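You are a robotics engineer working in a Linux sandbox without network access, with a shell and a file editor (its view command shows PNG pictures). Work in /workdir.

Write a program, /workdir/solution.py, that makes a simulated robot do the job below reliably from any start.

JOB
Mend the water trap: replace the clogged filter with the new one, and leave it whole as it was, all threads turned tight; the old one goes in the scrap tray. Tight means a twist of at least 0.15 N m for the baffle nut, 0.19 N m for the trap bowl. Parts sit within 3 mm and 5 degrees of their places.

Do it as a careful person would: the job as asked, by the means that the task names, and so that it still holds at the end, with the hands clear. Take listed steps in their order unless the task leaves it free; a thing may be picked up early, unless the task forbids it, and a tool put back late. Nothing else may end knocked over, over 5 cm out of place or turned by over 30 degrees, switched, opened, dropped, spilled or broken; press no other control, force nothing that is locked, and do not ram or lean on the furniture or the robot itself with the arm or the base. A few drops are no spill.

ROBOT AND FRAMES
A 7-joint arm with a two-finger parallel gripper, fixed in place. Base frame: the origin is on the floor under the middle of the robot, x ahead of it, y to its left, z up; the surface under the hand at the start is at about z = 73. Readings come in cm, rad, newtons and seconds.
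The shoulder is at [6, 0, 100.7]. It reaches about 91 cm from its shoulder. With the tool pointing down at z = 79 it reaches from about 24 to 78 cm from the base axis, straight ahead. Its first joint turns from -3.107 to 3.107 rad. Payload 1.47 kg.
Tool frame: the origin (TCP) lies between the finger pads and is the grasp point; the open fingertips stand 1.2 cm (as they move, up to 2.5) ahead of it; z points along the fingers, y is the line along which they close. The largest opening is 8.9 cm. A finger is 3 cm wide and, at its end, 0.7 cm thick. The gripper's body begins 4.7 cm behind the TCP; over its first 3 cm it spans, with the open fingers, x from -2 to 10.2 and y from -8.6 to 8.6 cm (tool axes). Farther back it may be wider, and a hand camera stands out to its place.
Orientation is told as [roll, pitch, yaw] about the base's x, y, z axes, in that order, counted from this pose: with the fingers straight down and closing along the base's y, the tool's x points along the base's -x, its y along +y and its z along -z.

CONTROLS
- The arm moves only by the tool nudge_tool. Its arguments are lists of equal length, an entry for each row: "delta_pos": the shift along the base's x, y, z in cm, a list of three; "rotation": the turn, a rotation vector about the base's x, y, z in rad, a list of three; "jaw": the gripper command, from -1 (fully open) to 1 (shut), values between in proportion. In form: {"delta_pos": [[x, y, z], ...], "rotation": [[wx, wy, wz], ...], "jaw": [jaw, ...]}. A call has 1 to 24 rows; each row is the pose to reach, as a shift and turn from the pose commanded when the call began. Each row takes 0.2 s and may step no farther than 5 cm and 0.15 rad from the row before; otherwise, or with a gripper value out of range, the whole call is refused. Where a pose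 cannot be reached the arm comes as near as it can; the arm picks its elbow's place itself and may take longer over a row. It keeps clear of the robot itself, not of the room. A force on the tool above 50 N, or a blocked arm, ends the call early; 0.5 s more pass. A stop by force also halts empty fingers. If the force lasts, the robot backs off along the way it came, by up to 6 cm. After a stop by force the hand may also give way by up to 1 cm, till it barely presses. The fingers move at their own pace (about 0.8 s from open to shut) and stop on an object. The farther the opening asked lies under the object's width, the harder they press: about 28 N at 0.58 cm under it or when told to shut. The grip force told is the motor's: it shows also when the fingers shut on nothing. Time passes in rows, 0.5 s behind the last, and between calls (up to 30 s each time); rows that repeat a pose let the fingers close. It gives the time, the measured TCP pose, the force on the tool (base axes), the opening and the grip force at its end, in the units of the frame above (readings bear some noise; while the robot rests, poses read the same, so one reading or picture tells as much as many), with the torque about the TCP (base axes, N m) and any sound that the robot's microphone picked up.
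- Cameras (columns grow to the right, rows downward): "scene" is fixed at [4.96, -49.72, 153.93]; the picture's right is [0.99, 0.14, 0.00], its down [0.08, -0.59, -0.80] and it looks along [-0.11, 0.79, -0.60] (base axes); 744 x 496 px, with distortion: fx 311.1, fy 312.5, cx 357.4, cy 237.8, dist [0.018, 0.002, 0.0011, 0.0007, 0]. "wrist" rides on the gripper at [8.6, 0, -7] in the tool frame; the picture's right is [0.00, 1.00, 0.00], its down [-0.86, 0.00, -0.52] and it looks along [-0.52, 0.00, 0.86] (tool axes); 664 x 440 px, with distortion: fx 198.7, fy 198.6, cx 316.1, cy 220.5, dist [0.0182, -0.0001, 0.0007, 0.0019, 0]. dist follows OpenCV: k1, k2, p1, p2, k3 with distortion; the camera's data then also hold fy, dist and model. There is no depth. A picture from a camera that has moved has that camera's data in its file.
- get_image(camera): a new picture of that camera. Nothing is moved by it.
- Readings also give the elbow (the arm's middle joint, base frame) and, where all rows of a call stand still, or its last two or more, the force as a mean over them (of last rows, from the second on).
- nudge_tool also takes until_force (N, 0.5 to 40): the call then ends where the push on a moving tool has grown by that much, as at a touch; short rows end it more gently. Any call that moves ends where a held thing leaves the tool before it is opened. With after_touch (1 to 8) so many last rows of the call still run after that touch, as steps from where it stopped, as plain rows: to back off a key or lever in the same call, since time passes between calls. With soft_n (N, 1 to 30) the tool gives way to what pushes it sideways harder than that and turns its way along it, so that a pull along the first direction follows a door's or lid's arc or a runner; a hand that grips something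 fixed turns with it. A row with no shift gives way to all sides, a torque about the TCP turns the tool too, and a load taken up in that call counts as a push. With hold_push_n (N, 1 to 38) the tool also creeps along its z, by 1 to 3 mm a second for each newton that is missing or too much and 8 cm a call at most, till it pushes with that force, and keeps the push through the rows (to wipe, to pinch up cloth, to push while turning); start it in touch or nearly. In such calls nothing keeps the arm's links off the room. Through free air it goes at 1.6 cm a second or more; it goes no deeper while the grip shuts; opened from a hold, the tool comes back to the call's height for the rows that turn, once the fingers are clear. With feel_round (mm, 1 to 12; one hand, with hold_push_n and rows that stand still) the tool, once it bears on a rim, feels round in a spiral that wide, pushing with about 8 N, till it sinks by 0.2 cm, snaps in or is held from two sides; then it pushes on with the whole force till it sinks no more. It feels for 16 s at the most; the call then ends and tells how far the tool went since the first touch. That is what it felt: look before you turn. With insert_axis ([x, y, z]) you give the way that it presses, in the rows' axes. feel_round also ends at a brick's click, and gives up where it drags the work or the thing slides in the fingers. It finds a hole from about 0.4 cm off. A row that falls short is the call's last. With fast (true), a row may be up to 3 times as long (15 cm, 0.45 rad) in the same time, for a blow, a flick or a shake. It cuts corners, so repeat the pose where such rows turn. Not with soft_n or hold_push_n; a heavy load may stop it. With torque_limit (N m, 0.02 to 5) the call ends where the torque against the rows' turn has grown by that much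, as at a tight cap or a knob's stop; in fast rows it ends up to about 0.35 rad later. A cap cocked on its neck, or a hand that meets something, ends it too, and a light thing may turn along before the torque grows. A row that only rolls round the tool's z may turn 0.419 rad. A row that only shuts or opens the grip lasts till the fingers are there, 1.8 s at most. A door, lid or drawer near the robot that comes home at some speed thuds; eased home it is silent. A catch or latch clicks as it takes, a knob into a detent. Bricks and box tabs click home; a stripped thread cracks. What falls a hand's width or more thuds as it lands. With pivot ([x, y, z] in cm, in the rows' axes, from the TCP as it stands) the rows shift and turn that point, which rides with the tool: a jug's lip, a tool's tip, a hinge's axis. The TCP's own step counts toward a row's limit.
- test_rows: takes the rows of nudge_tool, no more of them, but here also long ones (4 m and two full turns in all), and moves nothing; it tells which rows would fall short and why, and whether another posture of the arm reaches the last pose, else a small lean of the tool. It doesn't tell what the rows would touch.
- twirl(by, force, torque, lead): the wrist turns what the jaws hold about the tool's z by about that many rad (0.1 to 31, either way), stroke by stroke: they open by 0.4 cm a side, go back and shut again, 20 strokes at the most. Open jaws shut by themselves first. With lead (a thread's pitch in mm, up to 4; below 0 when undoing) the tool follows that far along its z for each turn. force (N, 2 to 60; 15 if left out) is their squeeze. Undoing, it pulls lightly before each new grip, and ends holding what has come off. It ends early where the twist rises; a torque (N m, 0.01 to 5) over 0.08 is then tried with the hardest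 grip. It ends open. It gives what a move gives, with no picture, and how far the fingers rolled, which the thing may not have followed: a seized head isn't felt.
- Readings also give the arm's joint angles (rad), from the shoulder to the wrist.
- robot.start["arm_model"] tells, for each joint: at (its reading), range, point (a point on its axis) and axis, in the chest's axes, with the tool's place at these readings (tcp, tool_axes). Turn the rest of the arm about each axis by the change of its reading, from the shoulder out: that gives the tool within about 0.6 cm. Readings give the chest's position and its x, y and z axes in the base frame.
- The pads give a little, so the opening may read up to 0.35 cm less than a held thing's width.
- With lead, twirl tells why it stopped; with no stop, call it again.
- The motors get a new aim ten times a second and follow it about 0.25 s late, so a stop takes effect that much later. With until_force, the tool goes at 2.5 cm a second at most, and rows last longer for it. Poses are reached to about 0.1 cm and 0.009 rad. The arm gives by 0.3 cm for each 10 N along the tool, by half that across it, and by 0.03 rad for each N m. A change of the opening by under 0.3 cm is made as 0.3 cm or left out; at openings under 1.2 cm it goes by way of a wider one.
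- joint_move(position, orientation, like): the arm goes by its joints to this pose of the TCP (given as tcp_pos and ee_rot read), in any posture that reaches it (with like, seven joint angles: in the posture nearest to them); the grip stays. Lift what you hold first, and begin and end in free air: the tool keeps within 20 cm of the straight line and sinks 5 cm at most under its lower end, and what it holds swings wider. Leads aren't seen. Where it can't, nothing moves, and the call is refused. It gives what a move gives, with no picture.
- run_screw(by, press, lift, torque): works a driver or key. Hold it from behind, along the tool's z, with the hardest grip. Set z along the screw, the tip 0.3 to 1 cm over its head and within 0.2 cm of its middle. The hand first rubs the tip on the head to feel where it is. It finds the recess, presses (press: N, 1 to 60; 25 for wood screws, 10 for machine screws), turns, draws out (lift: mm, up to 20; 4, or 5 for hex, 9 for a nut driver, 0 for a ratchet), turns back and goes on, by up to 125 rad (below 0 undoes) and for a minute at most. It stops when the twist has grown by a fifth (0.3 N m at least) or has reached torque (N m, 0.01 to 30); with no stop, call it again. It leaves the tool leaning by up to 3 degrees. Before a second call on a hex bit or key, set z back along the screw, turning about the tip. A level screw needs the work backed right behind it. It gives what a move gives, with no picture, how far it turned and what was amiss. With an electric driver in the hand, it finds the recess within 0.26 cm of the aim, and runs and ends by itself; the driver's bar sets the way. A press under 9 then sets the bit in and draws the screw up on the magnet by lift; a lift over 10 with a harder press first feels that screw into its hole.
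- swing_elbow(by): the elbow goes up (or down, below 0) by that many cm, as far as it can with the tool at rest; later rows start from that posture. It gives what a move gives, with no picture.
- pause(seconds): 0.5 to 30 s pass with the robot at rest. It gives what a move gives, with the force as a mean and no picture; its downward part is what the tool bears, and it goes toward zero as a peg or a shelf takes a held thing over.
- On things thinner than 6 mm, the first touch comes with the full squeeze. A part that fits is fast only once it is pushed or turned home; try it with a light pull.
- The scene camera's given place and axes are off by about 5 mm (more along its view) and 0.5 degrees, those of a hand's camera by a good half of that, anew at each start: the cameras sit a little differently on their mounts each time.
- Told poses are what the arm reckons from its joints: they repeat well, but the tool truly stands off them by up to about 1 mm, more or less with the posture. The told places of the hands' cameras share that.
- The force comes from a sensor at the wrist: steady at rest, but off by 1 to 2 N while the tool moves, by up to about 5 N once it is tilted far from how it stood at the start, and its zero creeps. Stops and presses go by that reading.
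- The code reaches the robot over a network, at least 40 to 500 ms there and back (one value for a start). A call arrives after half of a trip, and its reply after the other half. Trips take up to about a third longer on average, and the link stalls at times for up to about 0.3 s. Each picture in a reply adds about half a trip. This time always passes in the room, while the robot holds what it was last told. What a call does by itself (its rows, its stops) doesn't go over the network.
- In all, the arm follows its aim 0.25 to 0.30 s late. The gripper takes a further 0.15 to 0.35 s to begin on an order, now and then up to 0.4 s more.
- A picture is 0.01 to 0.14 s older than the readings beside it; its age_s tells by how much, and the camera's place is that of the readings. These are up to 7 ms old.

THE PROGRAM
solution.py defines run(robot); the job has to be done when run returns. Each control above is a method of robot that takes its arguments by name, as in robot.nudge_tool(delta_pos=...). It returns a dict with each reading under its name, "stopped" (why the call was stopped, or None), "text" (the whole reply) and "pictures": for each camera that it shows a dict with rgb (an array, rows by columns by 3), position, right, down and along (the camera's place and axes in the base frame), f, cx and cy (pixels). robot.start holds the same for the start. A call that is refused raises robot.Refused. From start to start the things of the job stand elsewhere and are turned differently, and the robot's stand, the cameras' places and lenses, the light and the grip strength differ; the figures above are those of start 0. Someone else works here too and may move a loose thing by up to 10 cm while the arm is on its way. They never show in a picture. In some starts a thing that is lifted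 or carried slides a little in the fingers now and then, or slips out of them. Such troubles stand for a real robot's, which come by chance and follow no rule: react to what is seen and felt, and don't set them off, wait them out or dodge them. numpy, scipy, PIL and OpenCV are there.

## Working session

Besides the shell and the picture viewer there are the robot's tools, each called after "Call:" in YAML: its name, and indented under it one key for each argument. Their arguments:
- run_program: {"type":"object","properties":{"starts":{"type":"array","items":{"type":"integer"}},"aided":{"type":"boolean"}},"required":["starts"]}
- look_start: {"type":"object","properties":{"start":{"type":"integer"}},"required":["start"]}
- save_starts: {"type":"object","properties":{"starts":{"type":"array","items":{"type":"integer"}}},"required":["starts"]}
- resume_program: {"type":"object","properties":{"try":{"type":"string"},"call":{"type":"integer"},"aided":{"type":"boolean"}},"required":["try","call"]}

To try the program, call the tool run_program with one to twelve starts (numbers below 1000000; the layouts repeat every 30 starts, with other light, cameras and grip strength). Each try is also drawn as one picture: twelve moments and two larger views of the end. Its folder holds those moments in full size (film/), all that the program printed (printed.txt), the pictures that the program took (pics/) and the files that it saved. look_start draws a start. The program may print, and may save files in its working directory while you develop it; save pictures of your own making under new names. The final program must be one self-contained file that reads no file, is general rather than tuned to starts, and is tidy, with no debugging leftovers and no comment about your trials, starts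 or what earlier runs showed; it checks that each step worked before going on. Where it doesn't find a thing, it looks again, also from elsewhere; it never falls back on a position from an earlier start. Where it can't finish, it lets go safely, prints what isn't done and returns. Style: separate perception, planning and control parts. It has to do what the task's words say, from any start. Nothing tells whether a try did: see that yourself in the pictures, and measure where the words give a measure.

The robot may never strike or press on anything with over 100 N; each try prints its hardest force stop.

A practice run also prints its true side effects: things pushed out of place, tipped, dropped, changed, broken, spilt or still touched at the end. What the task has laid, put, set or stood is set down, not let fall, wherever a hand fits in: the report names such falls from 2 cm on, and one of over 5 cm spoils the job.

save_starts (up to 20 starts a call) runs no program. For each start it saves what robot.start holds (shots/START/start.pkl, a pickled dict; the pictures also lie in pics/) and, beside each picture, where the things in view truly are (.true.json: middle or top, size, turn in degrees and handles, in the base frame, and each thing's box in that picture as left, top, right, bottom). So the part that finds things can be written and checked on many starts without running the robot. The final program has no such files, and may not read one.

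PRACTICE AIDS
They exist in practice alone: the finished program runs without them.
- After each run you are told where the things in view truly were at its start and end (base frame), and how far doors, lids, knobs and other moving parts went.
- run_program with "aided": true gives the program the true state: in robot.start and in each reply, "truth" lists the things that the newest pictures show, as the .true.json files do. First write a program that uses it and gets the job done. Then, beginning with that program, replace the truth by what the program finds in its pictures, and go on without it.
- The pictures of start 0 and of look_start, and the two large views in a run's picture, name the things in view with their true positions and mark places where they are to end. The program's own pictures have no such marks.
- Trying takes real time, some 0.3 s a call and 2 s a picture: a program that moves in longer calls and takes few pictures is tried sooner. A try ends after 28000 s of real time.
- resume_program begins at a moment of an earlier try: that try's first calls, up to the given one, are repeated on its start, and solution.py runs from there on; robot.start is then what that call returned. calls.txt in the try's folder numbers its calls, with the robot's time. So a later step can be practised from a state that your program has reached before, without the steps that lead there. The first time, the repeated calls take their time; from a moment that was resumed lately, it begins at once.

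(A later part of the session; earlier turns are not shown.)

View /workdir/pics/sheet_scene0.png

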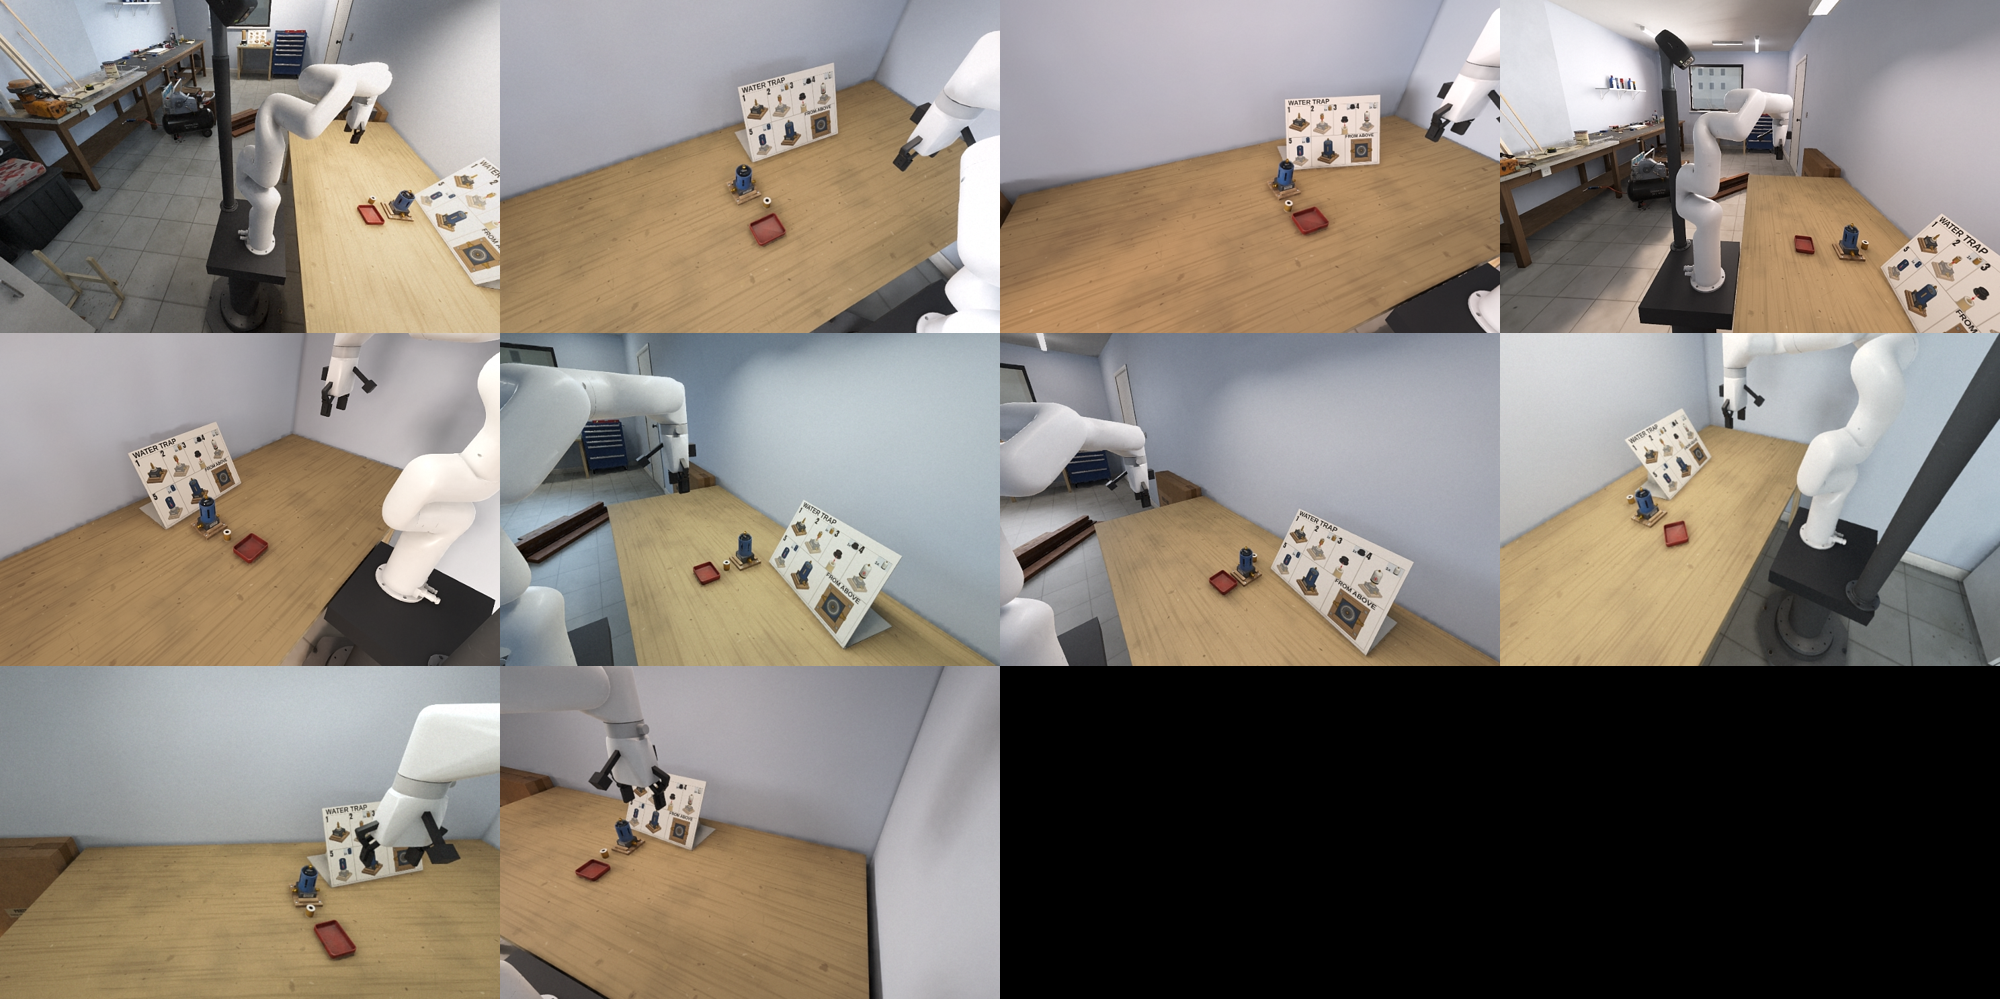

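View /workdir/pics/sheet_wrist0.png

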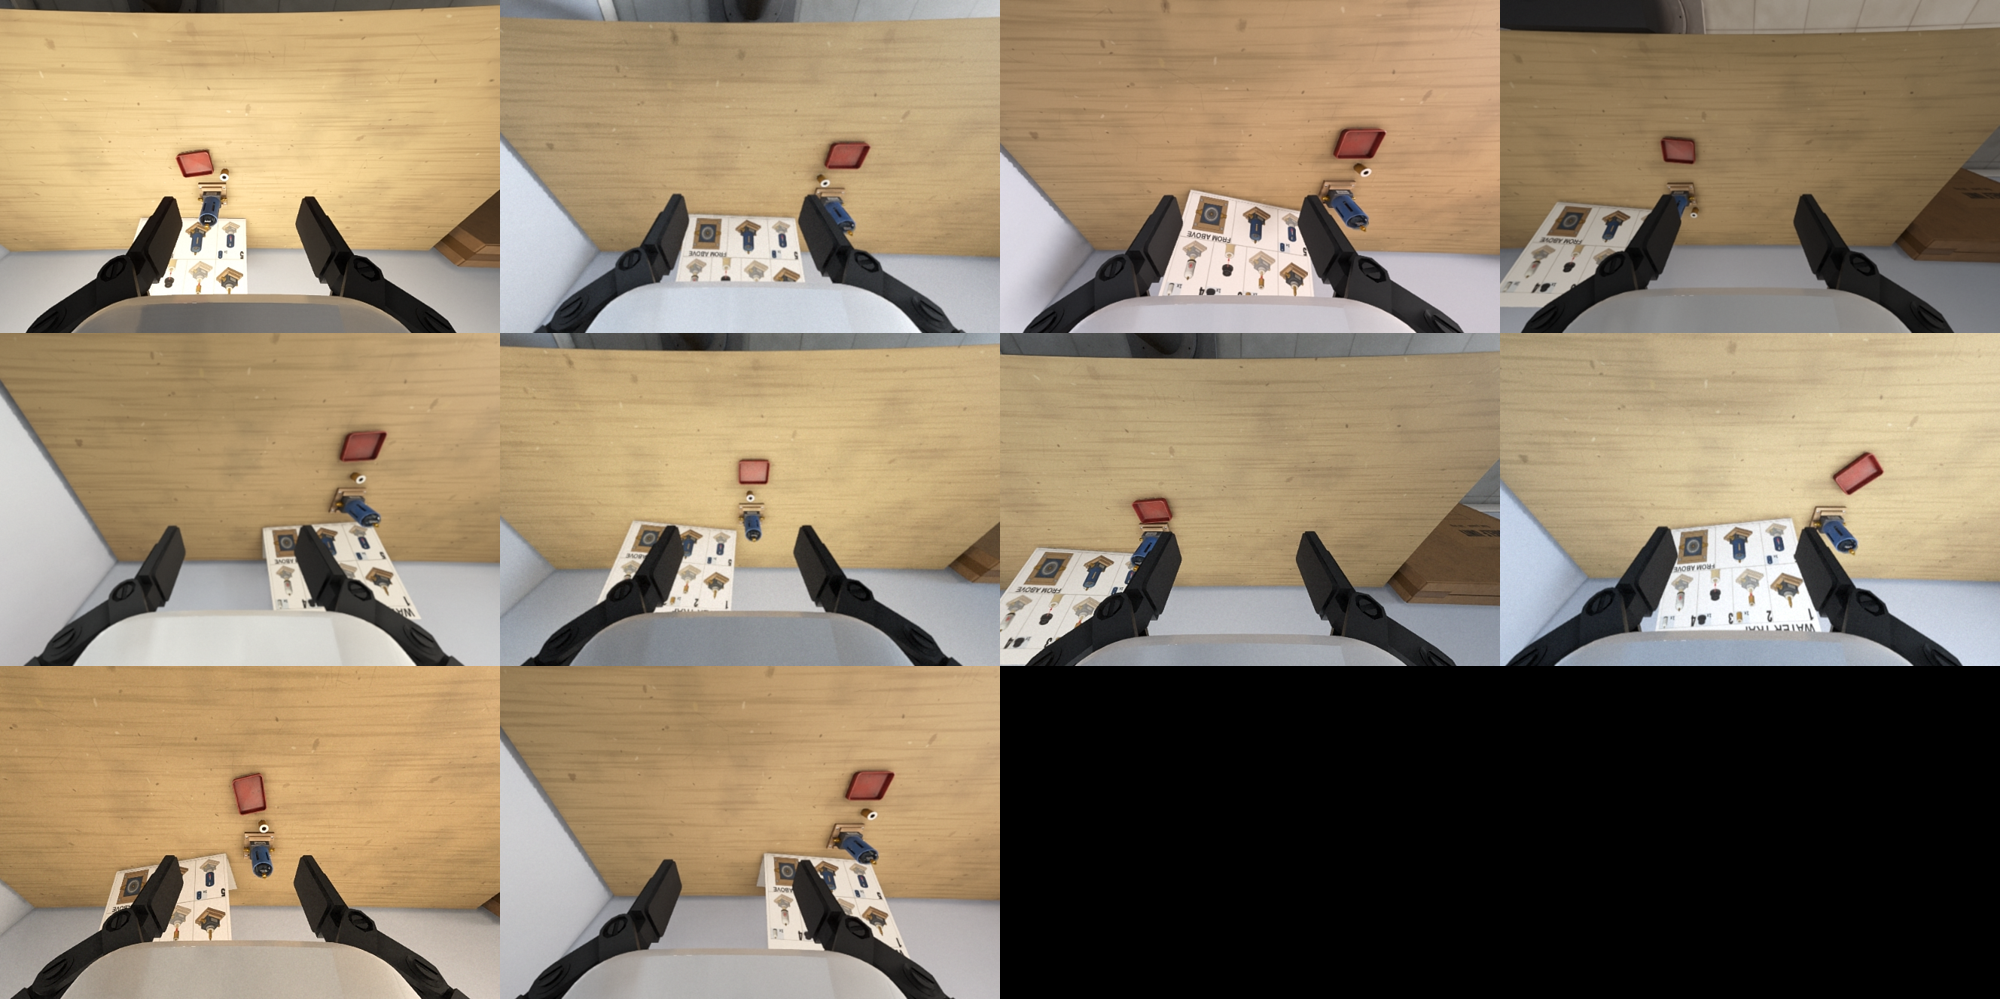

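```bash
cd /workdir; mkdir -p dev; cat > dev/lib.py <<'E'
import numpy as np, pickle
from scipy.spatial.transform import Rotation as Rot
from PIL import Image
R0=np.diag([-1.,1,-1])
class Arm:
    def __init__(s,robot):
        s.r=robot; s.last=robot.start; s.jaw=-1.0
        s.p=np.array(s.last['tcp_pos'],float); s.R=Rot.from_euler('xyz',s.last['ee_rot']); s.n=0
    def sync(s):
        s.p=np.array(s.last['tcp_pos'],float); s.R=Rot.from_euler('xyz',s.last['ee_rot'])
    def say(s,tag=''):
        l=s.last
        print(tag,'|',l['text'].split('joint angles')[0].replace('\n','; '),'|',l['stopped'],'|',[x for x in l['text'].split('\n') if not x.startswith(('clock','tcp','ee_','ft_','moment','opening','gripper_','elbow','chest'))])
    def go(s,p=None,rpy=None,jaw=None,step=4.0,rstep=0.14,hold=0,**kw):
        p=s.p.copy() if p is None else np.array(p,float)
        R=s.R if rpy is None else (rpy if isinstance(rpy,Rot) else Rot.from_euler('xyz',rpy))
        if jaw is not None: s.jaw=jaw
        while True:
            d=p-s.p; w=(R*s.R.inv()).as_rotvec()
            n=max(1,int(np.ceil(max(np.linalg.norm(d)/step,np.linalg.norm(w)/rstep))))
            m=min(n,24-hold)
            fr=[(i+1)/n for i in range(m)]; fr+= [fr[-1]]*(hold if m==n else 0)
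            s.last=s.r.nudge_tool(delta_pos=[(d*f).tolist() for f in fr],rotation=[(w*f).tolist() for f in fr],jaw=[s.jaw]*len(fr),**kw)
            if s.last['stopped']:
                s.sync(); return s.last
            s.p=s.p+d*fr[-1]; s.R=Rot.from_rotvec(w*fr[-1])*s.R
            if m==n: return s.last
    def pic(s,name,cam='wrist'):
        r=s.r.get_image(camera=cam)
        pickle.dump(r,open(f'{name}.pkl','wb'))
        Image.fromarray(r['pictures'][cam]['rgb']).save(f'{name}.png')
        return r
def truth(r,name):
    T=r['truth']
    if isinstance(T,dict): T=T.get('things',T)
    for t in T:
        if t['name']==name and 'centre' in t: return t
E
cat > dev/e1.py <<'E'
def run(robot):
    a=Arm(robot)
    print(robot.start['truth'])
    c=np.array(truth(robot.start,'trap bowl')['centre'])
    a.go([58,-14,100],[0,-0.7,0.1]); a.say(); a.pic('leaf0')
    a.go([62,-6,99],[0,-0.75,0.1]); a.say(); a.pic('leaf1')
    a.go([62,-22,99],[0,-0.75,0.1]); a.say(); a.pic('leaf2')
    a.go([55,0,105],[0,0,0])
    a.go([c[0],c[1],93],[0,0,0]); a.say(); r=a.pic('t0'); print(r.get('truth'))
    a.go([c[0]-4,c[1],92],[0,0,0]); a.say(); a.pic('t1')
    a.go([c[0]-7,c[1],84],[0,-0.6,0]); a.say(); a.pic('t2')
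    a.go([c[0]-7,c[1],94],[0,0,0]);
    a.go([c[0],c[1],92],[0,0,-1.57]); a.say(); a.pic('t3')
    a.go([c[0],c[1]+4,92],[0,0,-1.57]); a.say(); a.pic('t4')
    a.go([c[0]+5,c[1],98],[0,0,0]);
    a.go([c[0]+8,c[1],93],[0,0.3,0]); a.say(); a.pic('t5')
E
cat dev/lib.py dev/e1.py > solution.py
```

```text
(no output)
```

Call:
run_program:
  starts: [27]
  aided: true

```text
start 27: the program ran to its end; ended at 26 s after 21 calls; force stops 0; side effects: none; picture: runs/004_start27/film.png
truly, at the start (base frame, cm): new filter middle [54.5, 18.1, 74.7], turned -36.0 degrees; baffle nut middle [64.0, 15.0, 83.3], turned -90.0 degrees; trap bowl middle [64.0, 15.0, 82.8], turned -90.0 degrees; bowl guard middle [64.0, 15.0, 81.0], turned -90.0 degrees; clogged filter middle [64.0, 15.0, 80.9], turned -90.0 degrees; scrap tray top [46.7, 10.6, 73.4], turned 88.0 degrees; scrap tray middle [46.7, 10.6, 74.1], turned 88.0 degrees; water trap leaflet middle [77.9, -15.7, 86.3], turned -80.0 degrees
truly, at the end (base frame, cm): new filter middle [54.5, 18.1, 74.7], turned -36.0 degrees; baffle nut middle [64.0, 15.0, 83.3], turned -90.0 degrees; trap bowl middle [64.0, 15.0, 82.8], turned -90.0 degrees; bowl guard middle [64.0, 15.0, 81.0], turned -90.0 degrees; scrap tray top [46.7, 10.6, 73.4], turned 88.0 degrees; scrap tray middle [46.7, 10.6, 74.1], turned 88.0 degrees; water trap leaflet middle [77.9, -15.7, 86.3], turned -80.0 degrees
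t_top_z': [82.6, 84.1]}, {'name': 'trap bowl', 'centre': [64.0, 15.0, 82.8], 'size': [4.8, 4.8, 9.6], 'yaw': -90.0, 'tilt': 0, 'foot_top_z': [78.0, 87.6]}, {'name': 'bowl guard', 'centre': [64.0, 15.0, 81.0], 'size': [5.6, 5.6, 7.2], 'yaw': -90.0, 'tilt': 0, 'foot_top_z': [77.4, 84.6]}, {'name': 'clogged filter', 'centre': [64.0, 15.0, 80.9], 'size': [2.6, 2.6, 3.4], 'yaw': -90.0, 'tilt': 0, 'foot_top_z': [79.2, 82.6]}, {'name': 'scrap tray', 'top': [46.7, 10.6, 73.4], 'size': [9.4, 7.4], 'yaw': 88.0}, {'name': 'scrap tray', 'centre': [46.7, 10.6, 74.1], 'size': [10.0, 8.0, 2.2], 'yaw': 88.0, 'tilt': 0, 'foot_top_z': [73.0, 75.2]}, {'name': 'water trap leaflet', 'centre': [77.9, -15.7, 86.3], 'size': [42.0, 19.3, 26.5], 'yaw': -80.0, 'tilt': 0, 'foot_top_z': [73.0, 99.5]}]
 | clock: 11.5; tcp_pos: [60.05, 15.02, 92.01]; ee_rot: [-0.002, 0.0, 0.002]; ft_force: [-0.1, 0.0, -0.2]; moment: [-0.01, -0.03, 0.0]; opening: 8.89; gripper_force: 0.2;  | None | ['joint angles: [2.429, -0.827, -1.794, 1.679, -0.833, 1.335, -2.354]', "joints allow a turn about the tool's z of: [5.76, -0.873]"]
 | clock: 13.5; tcp_pos: [57.01, 14.98, 83.98]; ee_rot: [-0.004, -0.599, 0.003]; ft_force: [-0.5, 0.1, 0.1]; moment: [0.0, -0.05, -0.02]; opening: 8.89; gripper_force: 0.1;  | None | ['joint angles: [2.232, -0.576, -1.916, 2.295, -1.693, 0.583, -1.56]', "joints allow a turn about the tool's z of: [4.712, -1.396]"]
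 | clock: 19.2; tcp_pos: [64.05, 14.98, 91.96]; ee_rot: [-0.002, 0.0, -1.569]; ft_force: [-0.3, 0.0, 0.0]; moment: [-0.02, -0.05, 0.0]; opening: 8.89; gripper_force: 0.1;  | None | ['joint angles: [2.681, -0.709, -2.15, 1.504, -0.607, 1.262, -0.965]', "joints allow a turn about the tool's z of: [4.189, -2.269]"]
 | clock: 21.0; tcp_pos: [64.03, 18.83, 91.98]; ee_rot: [-0.002, 0.002, -1.569]; ft_force: [-0.1, 0.2, 0.0]; moment: [-0.04, -0.02, 0.0]; opening: 8.89; gripper_force: 0.0;  | None | ['joint angles: [2.787, -0.735, -2.182, 1.443, -0.607, 1.281, -0.915]', "joints allow a turn about the tool's z of: [4.014, -2.269]"]
 | clock: 26.0; tcp_pos: [70.06, 15.0, 96.06]; ee_rot: [0.002, 0.112, -0.002]; ft_force: [-0.5, 0.4, 0.2]; moment: [-0.06, -0.09, 0.01]; opening: 8.89; gripper_force: 0.0;  | None | ['joint angles: [3.047, -1.148, -1.869, 0.588, -1.038, 1.862, -2.649]', 'out of reach, approached as far as the arm can: row 2 (row 2: joint 1 at its end (1 is at the shoulder); short by 1.7 cm and 0.087 rad)', "joints allow a turn about the tool's z of: [5.585, -0.349]"]
```

```bash
cd /workdir; ls -R runs/004_start27 | head -80; cat runs/004_start27/calls.txt | cut -c1-200; cat > dev/mont.py <<'E'
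import sys
from PIL import Image
# usage: out scale cols crop(l,t,r,b or -) files
out,sc,cols,crop=sys.argv[1],float(sys.argv[2]),int(sys.argv[3]),sys.argv[4]
ims=[Image.open(f).convert('RGB') for f in sys.argv[5:]]
if crop!='-': ims=[i.crop(tuple(map(int,crop.split(',')))) for i in ims]
ims=[i.resize((int(i.width*sc),int(i.height*sc)),Image.BICUBIC) for i in ims]
w,h=max(i.width for i in ims),max(i.height for i in ims)
W=Image.new('RGB',(cols*w,-(-len(ims)//cols)*h))
for k,i in enumerate(ims): W.paste(i,(k%cols*w,k//cols*h))
W.save(out)
E
```

```text
runs/004_start27:
calls.txt
film
film.png
leaf0.pkl
leaf0.png
leaf1.pkl
leaf1.png
leaf2.pkl
leaf2.png
pics
printed.txt
solution.py
t0.pkl
t0.png
t1.pkl
t1.png
t2.pkl
t2.png
t3.pkl
t3.png
t4.pkl
t4.png
t5.pkl
t5.png

runs/004_start27/film:
00_0s.png
01_0s.png
02_8s.png
03_8s.png
04_14s.png
05_14s.png
06_19s.png
07_19s.png
08_25s.png
09_25s.png
10_26s.png
11_26s.png

runs/004_start27/pics:
000_scene.json
000_scene.png
000_wrist.json
000_wrist.png
002_wrist.json
002_wrist.png
004_wrist.json
004_wrist.png
006_wrist.json
006_wrist.png
010_wrist.json
010_wrist.png
012_wrist.json
012_wrist.png
015_wrist.json
015_wrist.png
019_wrist.json
019_wrist.png
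021_wrist.json
021_wrist.png
025_wrist.json
025_wrist.png
1 1.8 s nudge_tool
2 1.8 s get_image
3 3.2 s nudge_tool
4 3.2 s get_image
5 4.8 s nudge_tool
6 4.9 s get_image
7 7.6 s nudge_tool
8 9.5 s nudge_tool
9 9.6 s get_image
10 11.5 s nudge_tool
11 11.6 s get_image
12 13.5 s nudge_tool
13 13.6 s get_image
14 15.4 s nudge_tool
15 19.2 s nudge_tool
16 19.2 s get_image
17 21.0 s nudge_tool
18 21.0 s get_image
19 25.0 s nudge_tool
20 26.0 s nudge_tool
21 26.1 s get_image
```

```bash
cd /workdir; R=runs/004_start27; python3 dev/mont.py pics/m.png 1.5 2 - $R/leaf0.png $R/leaf1.png $R/leaf2.png $R/t2.png;  python3 dev/mont.py pics/m2.png 2.5 3 200,80,440,340 $R/t[0-5].png
```

```text
(no output)
```

View /workdir/pics/m.png

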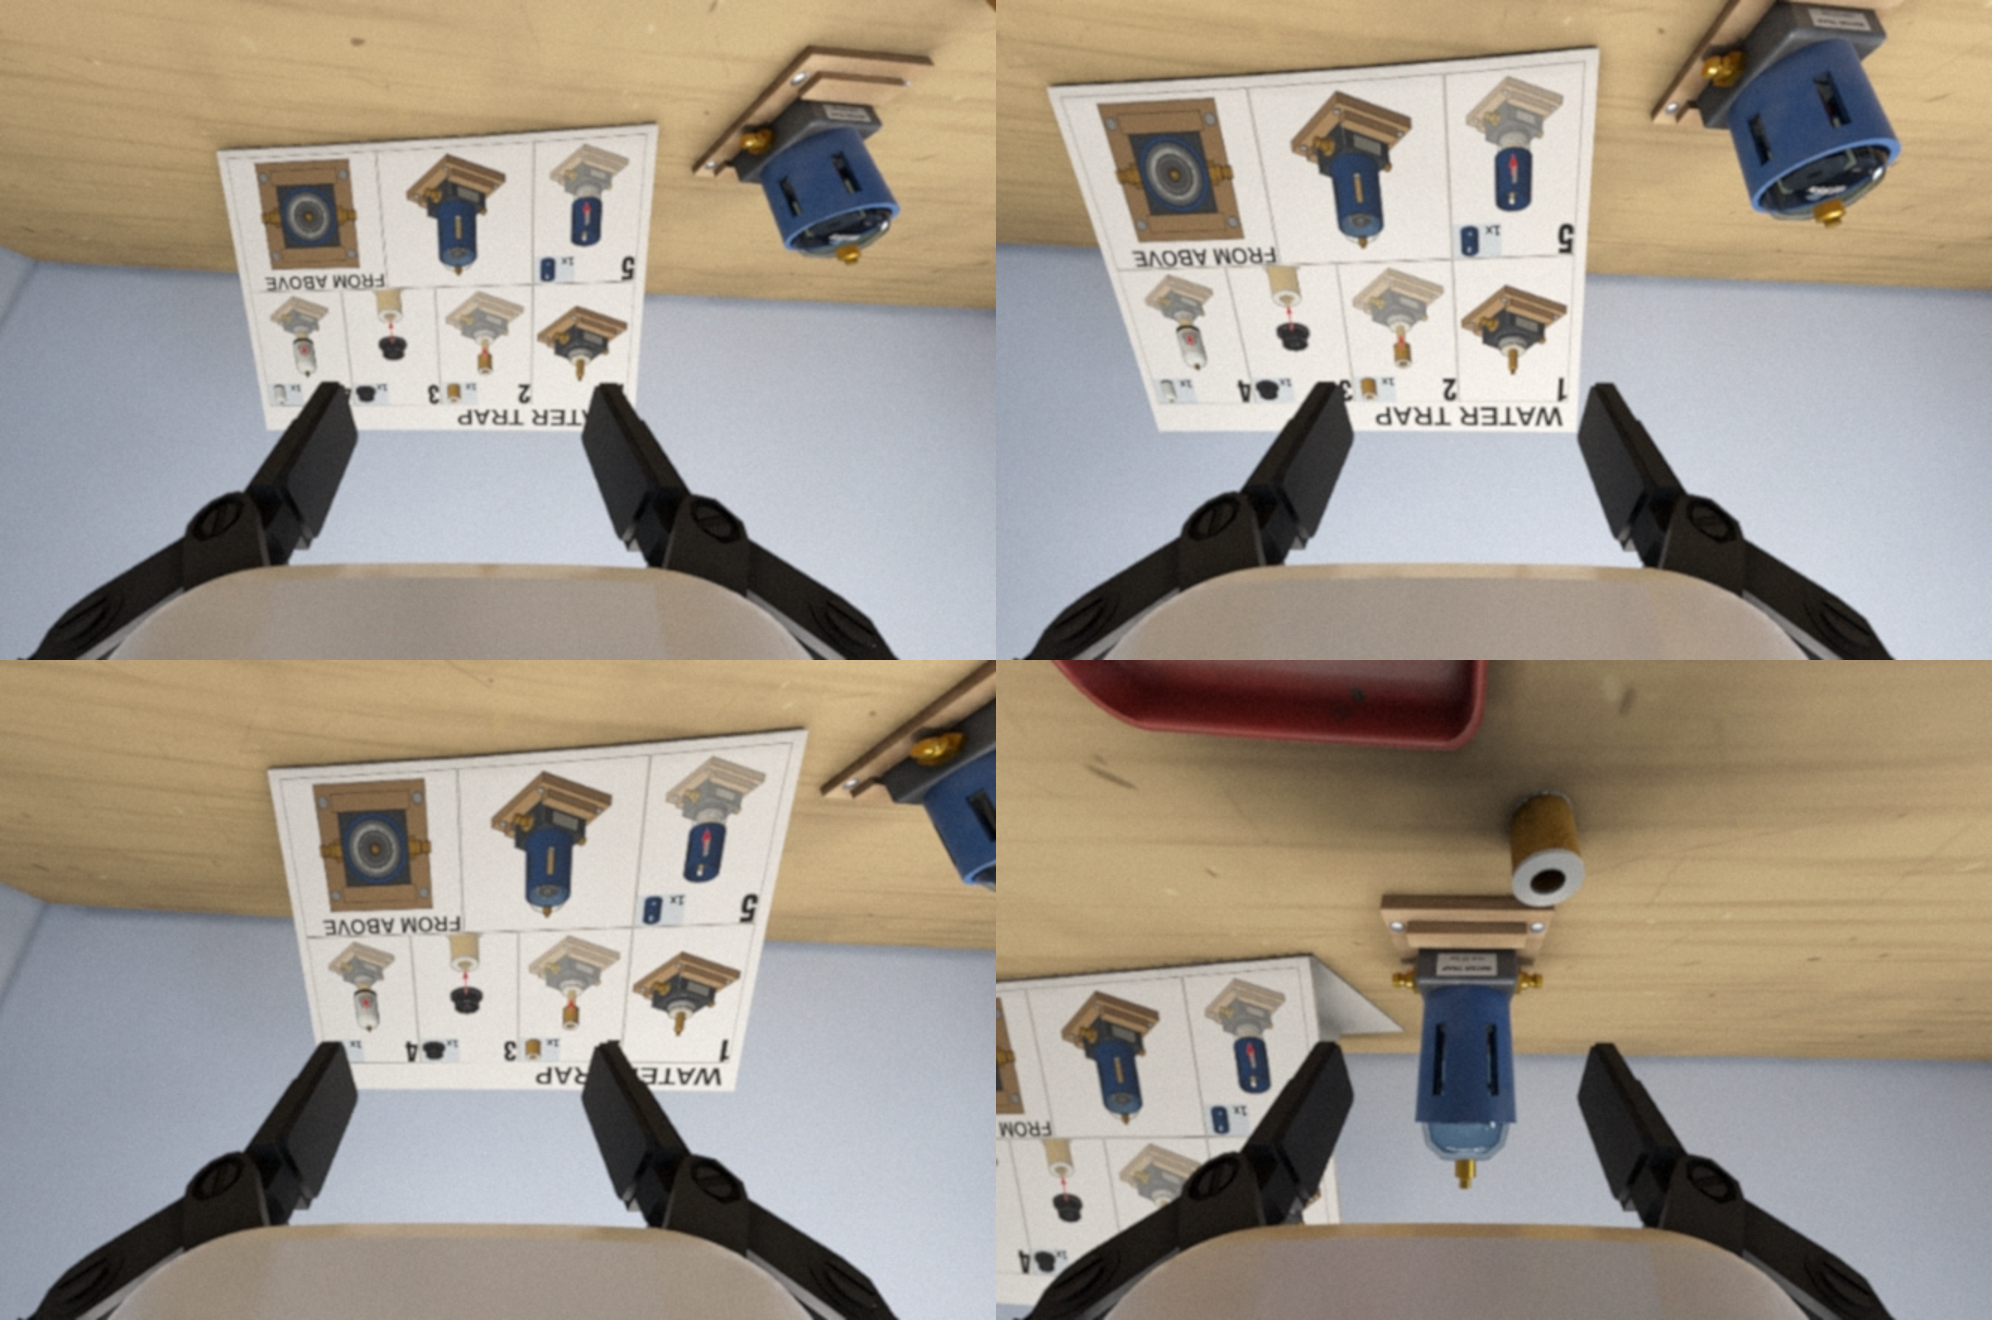

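View /workdir/pics/m2.png

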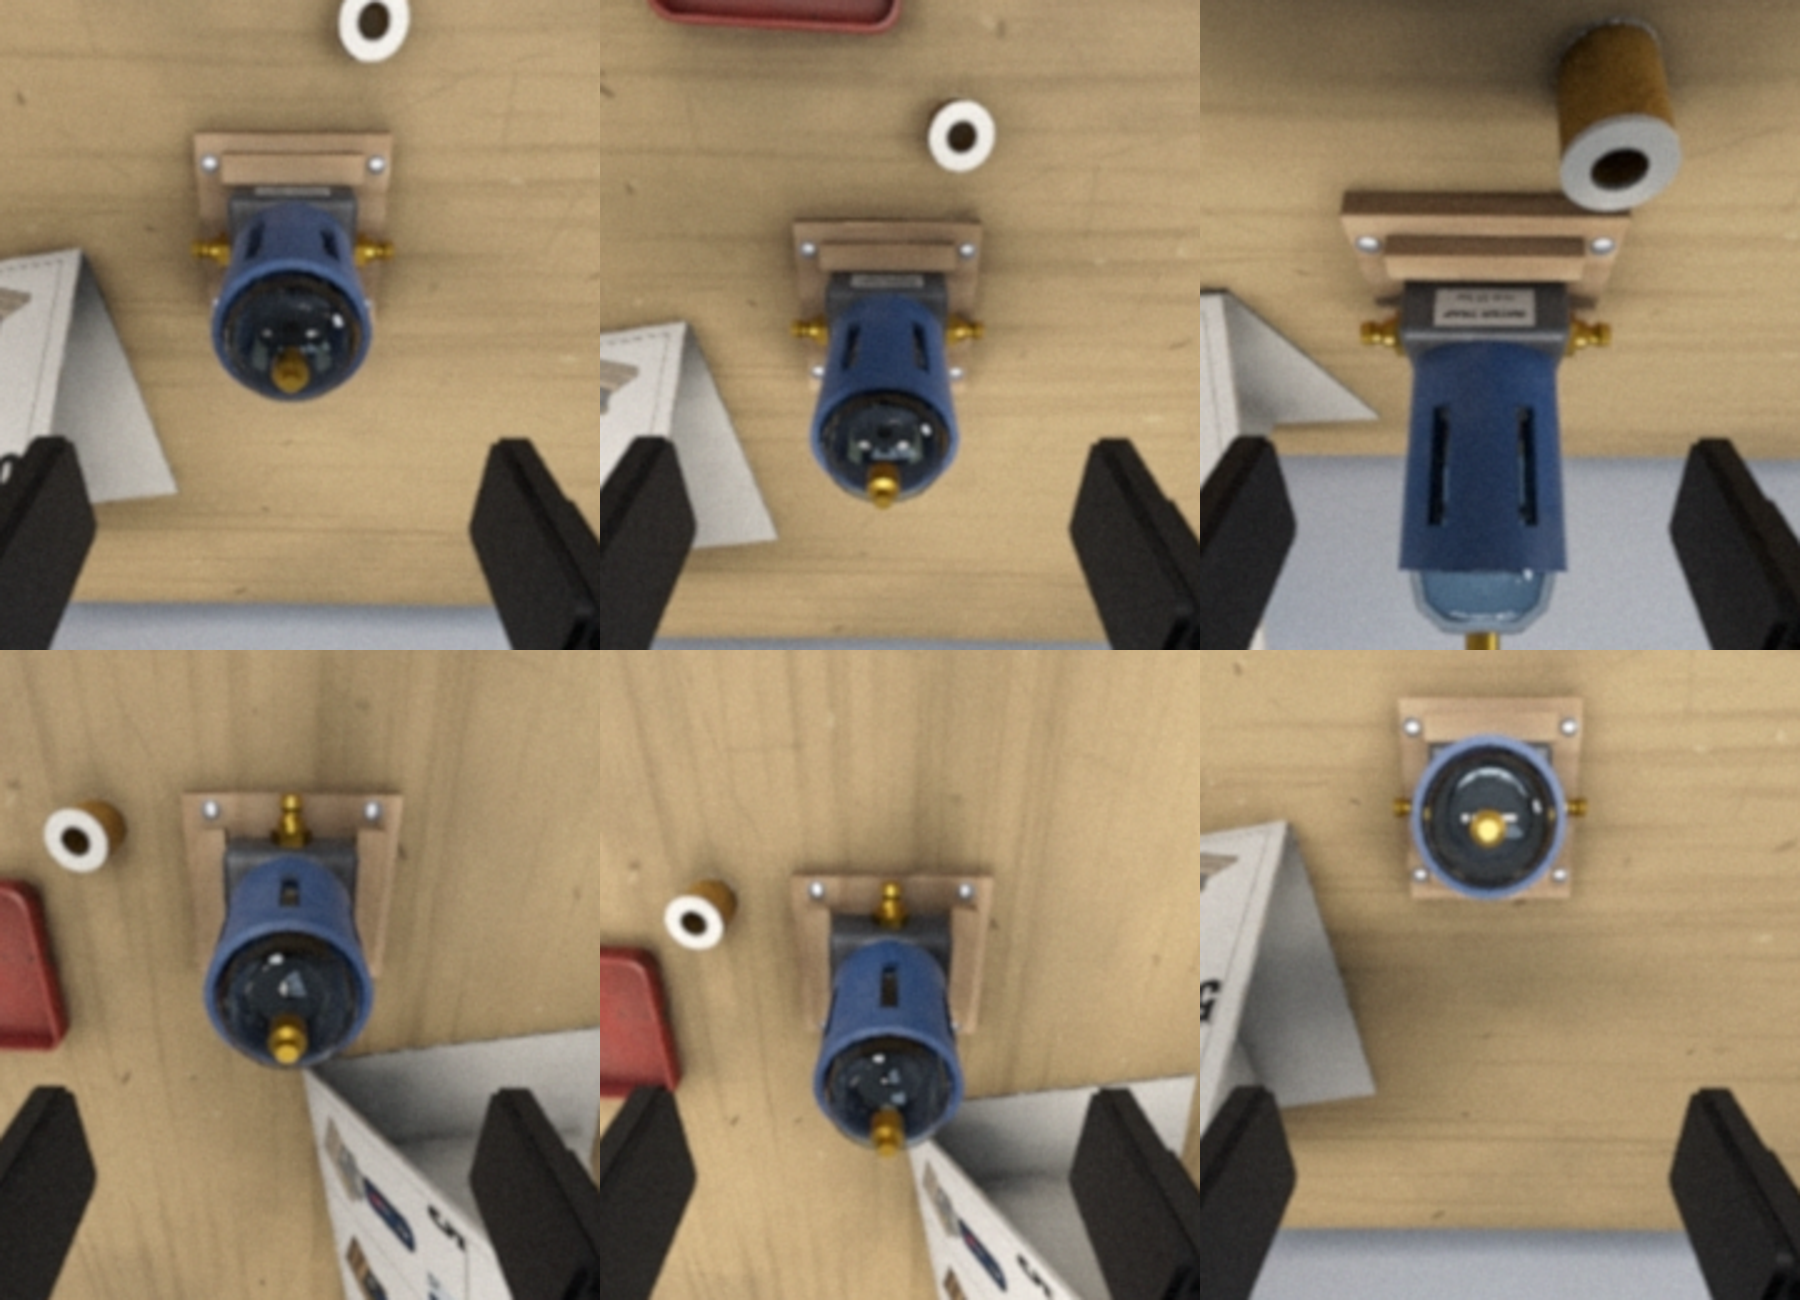

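```bash
cd /workdir; cat > dev/cams.py <<'E'
import pickle,numpy as np,cv2
from scipy.spatial.transform import Rotation as Rot
from PIL import Image
np.set_printoptions(precision=3,suppress=True,linewidth=200)
R0=np.diag([-1.,1,-1])
tiles=[]
for s in range(30):
    d=pickle.load(open(f'shots/{s}/start.pkl','rb'))
    w=d['pictures']['wrist']; R=Rot.from_euler('xyz',d['ee_rot']).as_matrix()@R0
    print(s,R.T@(w['position']-d['tcp_pos']),R.T@w['along'],w['f'],w['fy'],w['cx'],w['cy'],w['dist'],np.array(d['joint angles']))
    c=d['pictures']['scene']
    X,Y=np.meshgrid(np.arange(20,110,0.3),np.arange(60,-50,-0.3))
    P=np.stack([X,Y,X*0+73],-1)-c['position']
    z=P@c['along']; u=P@c['right']/z; v=P@c['down']/z; r2=u*u+v*v; k=1+c['dist'][0]*r2+c['dist'][1]*r2*r2
    im=cv2.remap(c['rgb'],(u*k*c['f']+c['cx']).astype('f4'),(v*k*c['fy']+c['cy']).astype('f4'),cv2.INTER_LINEAR)
    cv2.putText(im,str(s),(5,20),0,0.7,(255,0,0),2)
    tiles.append(im)
Image.fromarray(np.vstack([np.hstack(tiles[i*6:i*6+6]) for i in range(5)])).save('pics/ortho.png')
E
python3 dev/cams.py
```

```text
0 [ 8.646 -0.064 -6.977] [-0.517  0.     0.856] 198.7 198.6 316.1 220.5 [ 0.018 -0.     0.001  0.002  0.   ] [ 0.738  0.037  0.03   1.677 -0.002  1.428 -2.374]
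1 [ 8.65   0.047 -6.98 ] [-0.517  0.     0.856] 198.7 198.6 316.1 220.5 [ 0.018 -0.     0.001  0.002  0.   ] [-1.595 -0.97   0.855  2.129  0.682  1.731  2.25 ]
2 [ 8.56 -0.04 -6.97] [-0.516 -0.     0.857] 198.7 198.6 316.1 220.5 [ 0.018 -0.     0.001  0.002  0.   ] [-0.59  -0.529  0.3    2.255  0.152  1.398  2.786]
3 [ 8.62  0.04 -6.98] [-0.517  0.001  0.856] 198.7 198.6 316.1 220.5 [ 0.018 -0.     0.001  0.002  0.   ] [ 0.977  0.084  0.003  1.525  0.     1.532 -2.162]
4 [ 8.56   0.026 -6.98 ] [-0.516  0.     0.857] 198.7 198.6 316.1 220.5 [ 0.018 -0.     0.001  0.002  0.   ] [-0.806 -0.241  0.375  1.803  0.086  1.562  2.7  ]
5 [ 8.69 -0.02 -6.99] [-0.516 -0.001  0.857] 198.7 198.6 316.1 220.5 [ 0.018 -0.     0.001  0.002  0.   ] [ 1.089 -0.232 -0.494  1.756 -0.108  1.592 -2.538]
6 [ 8.552  0.017 -6.924] [-0.518  0.001  0.856] 198.7 198.6 316.1 220.5 [ 0.018 -0.     0.001  0.002  0.   ] [ 0.771 -0.016  0.028  1.766 -0.002  1.389 -2.342]
7 [ 8.71   0.047 -6.99 ] [-0.518 -0.001  0.855] 198.7 198.6 316.1 220.5 [ 0.018 -0.     0.001  0.002  0.   ] [-0.735 -0.281  0.417  2.007  0.113  1.395  2.787]
8 [ 8.64   0.033 -6.99 ] [-0.516  0.     0.856] 198.7 198.6 316.1 220.5 [ 0.018 -0.     0.001  0.002  0.   ] [ 1.386 -0.358 -0.771  1.984 -0.25   1.424 -2.457]
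9 [ 8.586 -0.06  -6.997] [-0.516  0.002  0.856] 198.7 198.6 316.1 220.5 [ 0.018 -0.     0.001  0.002  0.   ] [-0.567 -0.312  0.29   1.894  0.089  1.546  2.848]
10 [ 8.676 -0.022 -6.968] [-0.516 -0.001  0.856] 198.7 198.6 316.1 220.5 [ 0.018 -0.     0.001  0.002  0.   ] [ 1.531 -0.599 -0.766  1.84  -0.407  1.738 -2.356]
11 [ 8.62  -0.114 -6.95 ] [-0.517  0.001  0.856] 198.7 198.6 316.1 220.5 [ 0.018 -0.     0.001  0.002  0.   ] [ 1.047 -0.204 -0.463  1.742 -0.093  1.585 -2.55 ]
12 [ 8.58  -0.073 -6.98 ] [-0.517 -0.     0.856] 198.7 198.6 316.1 220.5 [ 0.018 -0.     0.001  0.002  0.   ] [ 1.175  0.009  0.007  1.649  0.     1.484 -1.96 ]
13 [ 8.66 -0.02 -6.98] [-0.517  0.001  0.856] 198.7 198.6 316.1 220.5 [ 0.018 -0.     0.001  0.002  0.   ] [-0.506 -0.176 -0.239  1.714 -0.042  1.6    2.398]
14 [ 8.644 -0.03  -6.973] [-0.517 -0.     0.856] 198.7 198.6 316.1 220.5 [ 0.018 -0.     0.001  0.002  0.   ] [-0.707 -0.229  0.08   2.012  0.017  1.356  2.508]
15 [ 8.646  0.024 -6.987] [-0.517  0.     0.856] 198.7 198.6 316.1 220.5 [ 0.018 -0.     0.001  0.002  0.   ] [ 1.511 -0.873 -0.756  1.881 -0.59   1.908 -2.395]
16 [ 8.58  -0.013 -6.99 ] [-0.517 -0.     0.856] 198.7 198.6 316.1 220.5 [ 0.018 -0.     0.001  0.002  0.   ] [ 1.047 -0.026  0.033  1.593  0.     1.574 -2.061]
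17 [ 8.58   0.077 -6.96 ] [-0.517 -0.     0.856] 198.7 198.6 316.1 220.5 [ 0.018 -0.     0.001  0.002  0.   ] [ 1.377 -0.911 -0.862  2.059 -0.653  1.737 -2.51 ]
18 [ 8.6    0.033 -6.97 ] [-0.516  0.001  0.857] 198.7 198.6 316.1 220.5 [ 0.018 -0.     0.001  0.002  0.   ] [ 0.81  -0.028  0.038  1.672  0.002  1.497 -2.292]
19 [ 8.64   0.067 -6.96 ] [-0.518 -0.001  0.856] 198.7 198.6 316.1 220.5 [ 0.018 -0.     0.001  0.002  0.   ] [-1.765 -1.096  0.695  2.049  0.668  1.979  2.042]
20 [ 8.68  0.04 -6.93] [-0.515 -0.001  0.857] 198.7 198.6 316.1 220.5 [ 0.018 -0.     0.001  0.002  0.   ] [-0.805 -0.25   0.538  1.826  0.127  1.532  2.855]
21 [ 8.59 -0.06 -6.98] [-0.517 -0.     0.856] 198.7 198.6 316.1 220.5 [ 0.018 -0.     0.001  0.002  0.   ] [ 0.703 -0.03   0.003  1.595  0.     1.578 -2.436]
22 [ 8.71  0.02 -6.97] [-0.518 -0.001  0.855] 198.7 198.6 316.1 220.5 [ 0.018 -0.     0.001  0.002  0.   ] [-0.962 -0.208  0.637  1.785  0.122  1.524  2.803]
23 [ 8.56   0.063 -6.95 ] [-0.517 -0.001  0.856] 198.7 198.6 316.1 220.5 [ 0.018 -0.     0.001  0.002  0.   ] [ 1.059 -0.663 -0.459  2.293 -0.281  1.466 -2.424]
24 [ 8.526  0.02  -6.967] [-0.516  0.001  0.857] 198.7 198.6 316.1 220.5 [ 0.018 -0.     0.001  0.002  0.   ] [ 1.346 -0.846 -0.822  2.079 -0.585  1.691 -2.501]
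25 [ 8.58   0.047 -6.97 ] [-0.518 -0.001  0.856] 198.7 198.6 316.1 220.5 [ 0.018 -0.     0.001  0.002  0.   ] [-0.782 -0.271  0.428  1.819  0.112  1.569  2.772]
26 [ 8.66  0.05 -6.97] [-0.516 -0.001  0.857] 198.7 198.6 316.1 220.5 [ 0.018 -0.     0.001  0.002  0.   ] [ 1.503 -0.667 -0.787  1.883 -0.463  1.747 -2.393]
27 [ 8.636 -0.077 -6.967] [-0.517  0.     0.856] 198.7 198.6 316.1 220.5 [ 0.018 -0.     0.001  0.002  0.   ] [ 1.351 -0.773 -1.031  1.976 -0.644  1.618 -2.698]
28 [ 8.63  -0.041 -6.97 ] [-0.519  0.     0.855] 198.7 198.6 316.1 220.5 [ 0.018 -0.     0.001  0.002  0.   ] [ 0.88   0.052  0.01   1.655  0.     1.433 -2.248]
29 [ 8.7   -0.073 -6.96 ] [-0.518  0.001  0.856] 198.7 198.6 316.1 220.5 [ 0.018 -0.     0.001  0.002  0.   ] [-1.461 -0.944  0.812  2.201  0.634  1.676  2.311]
```

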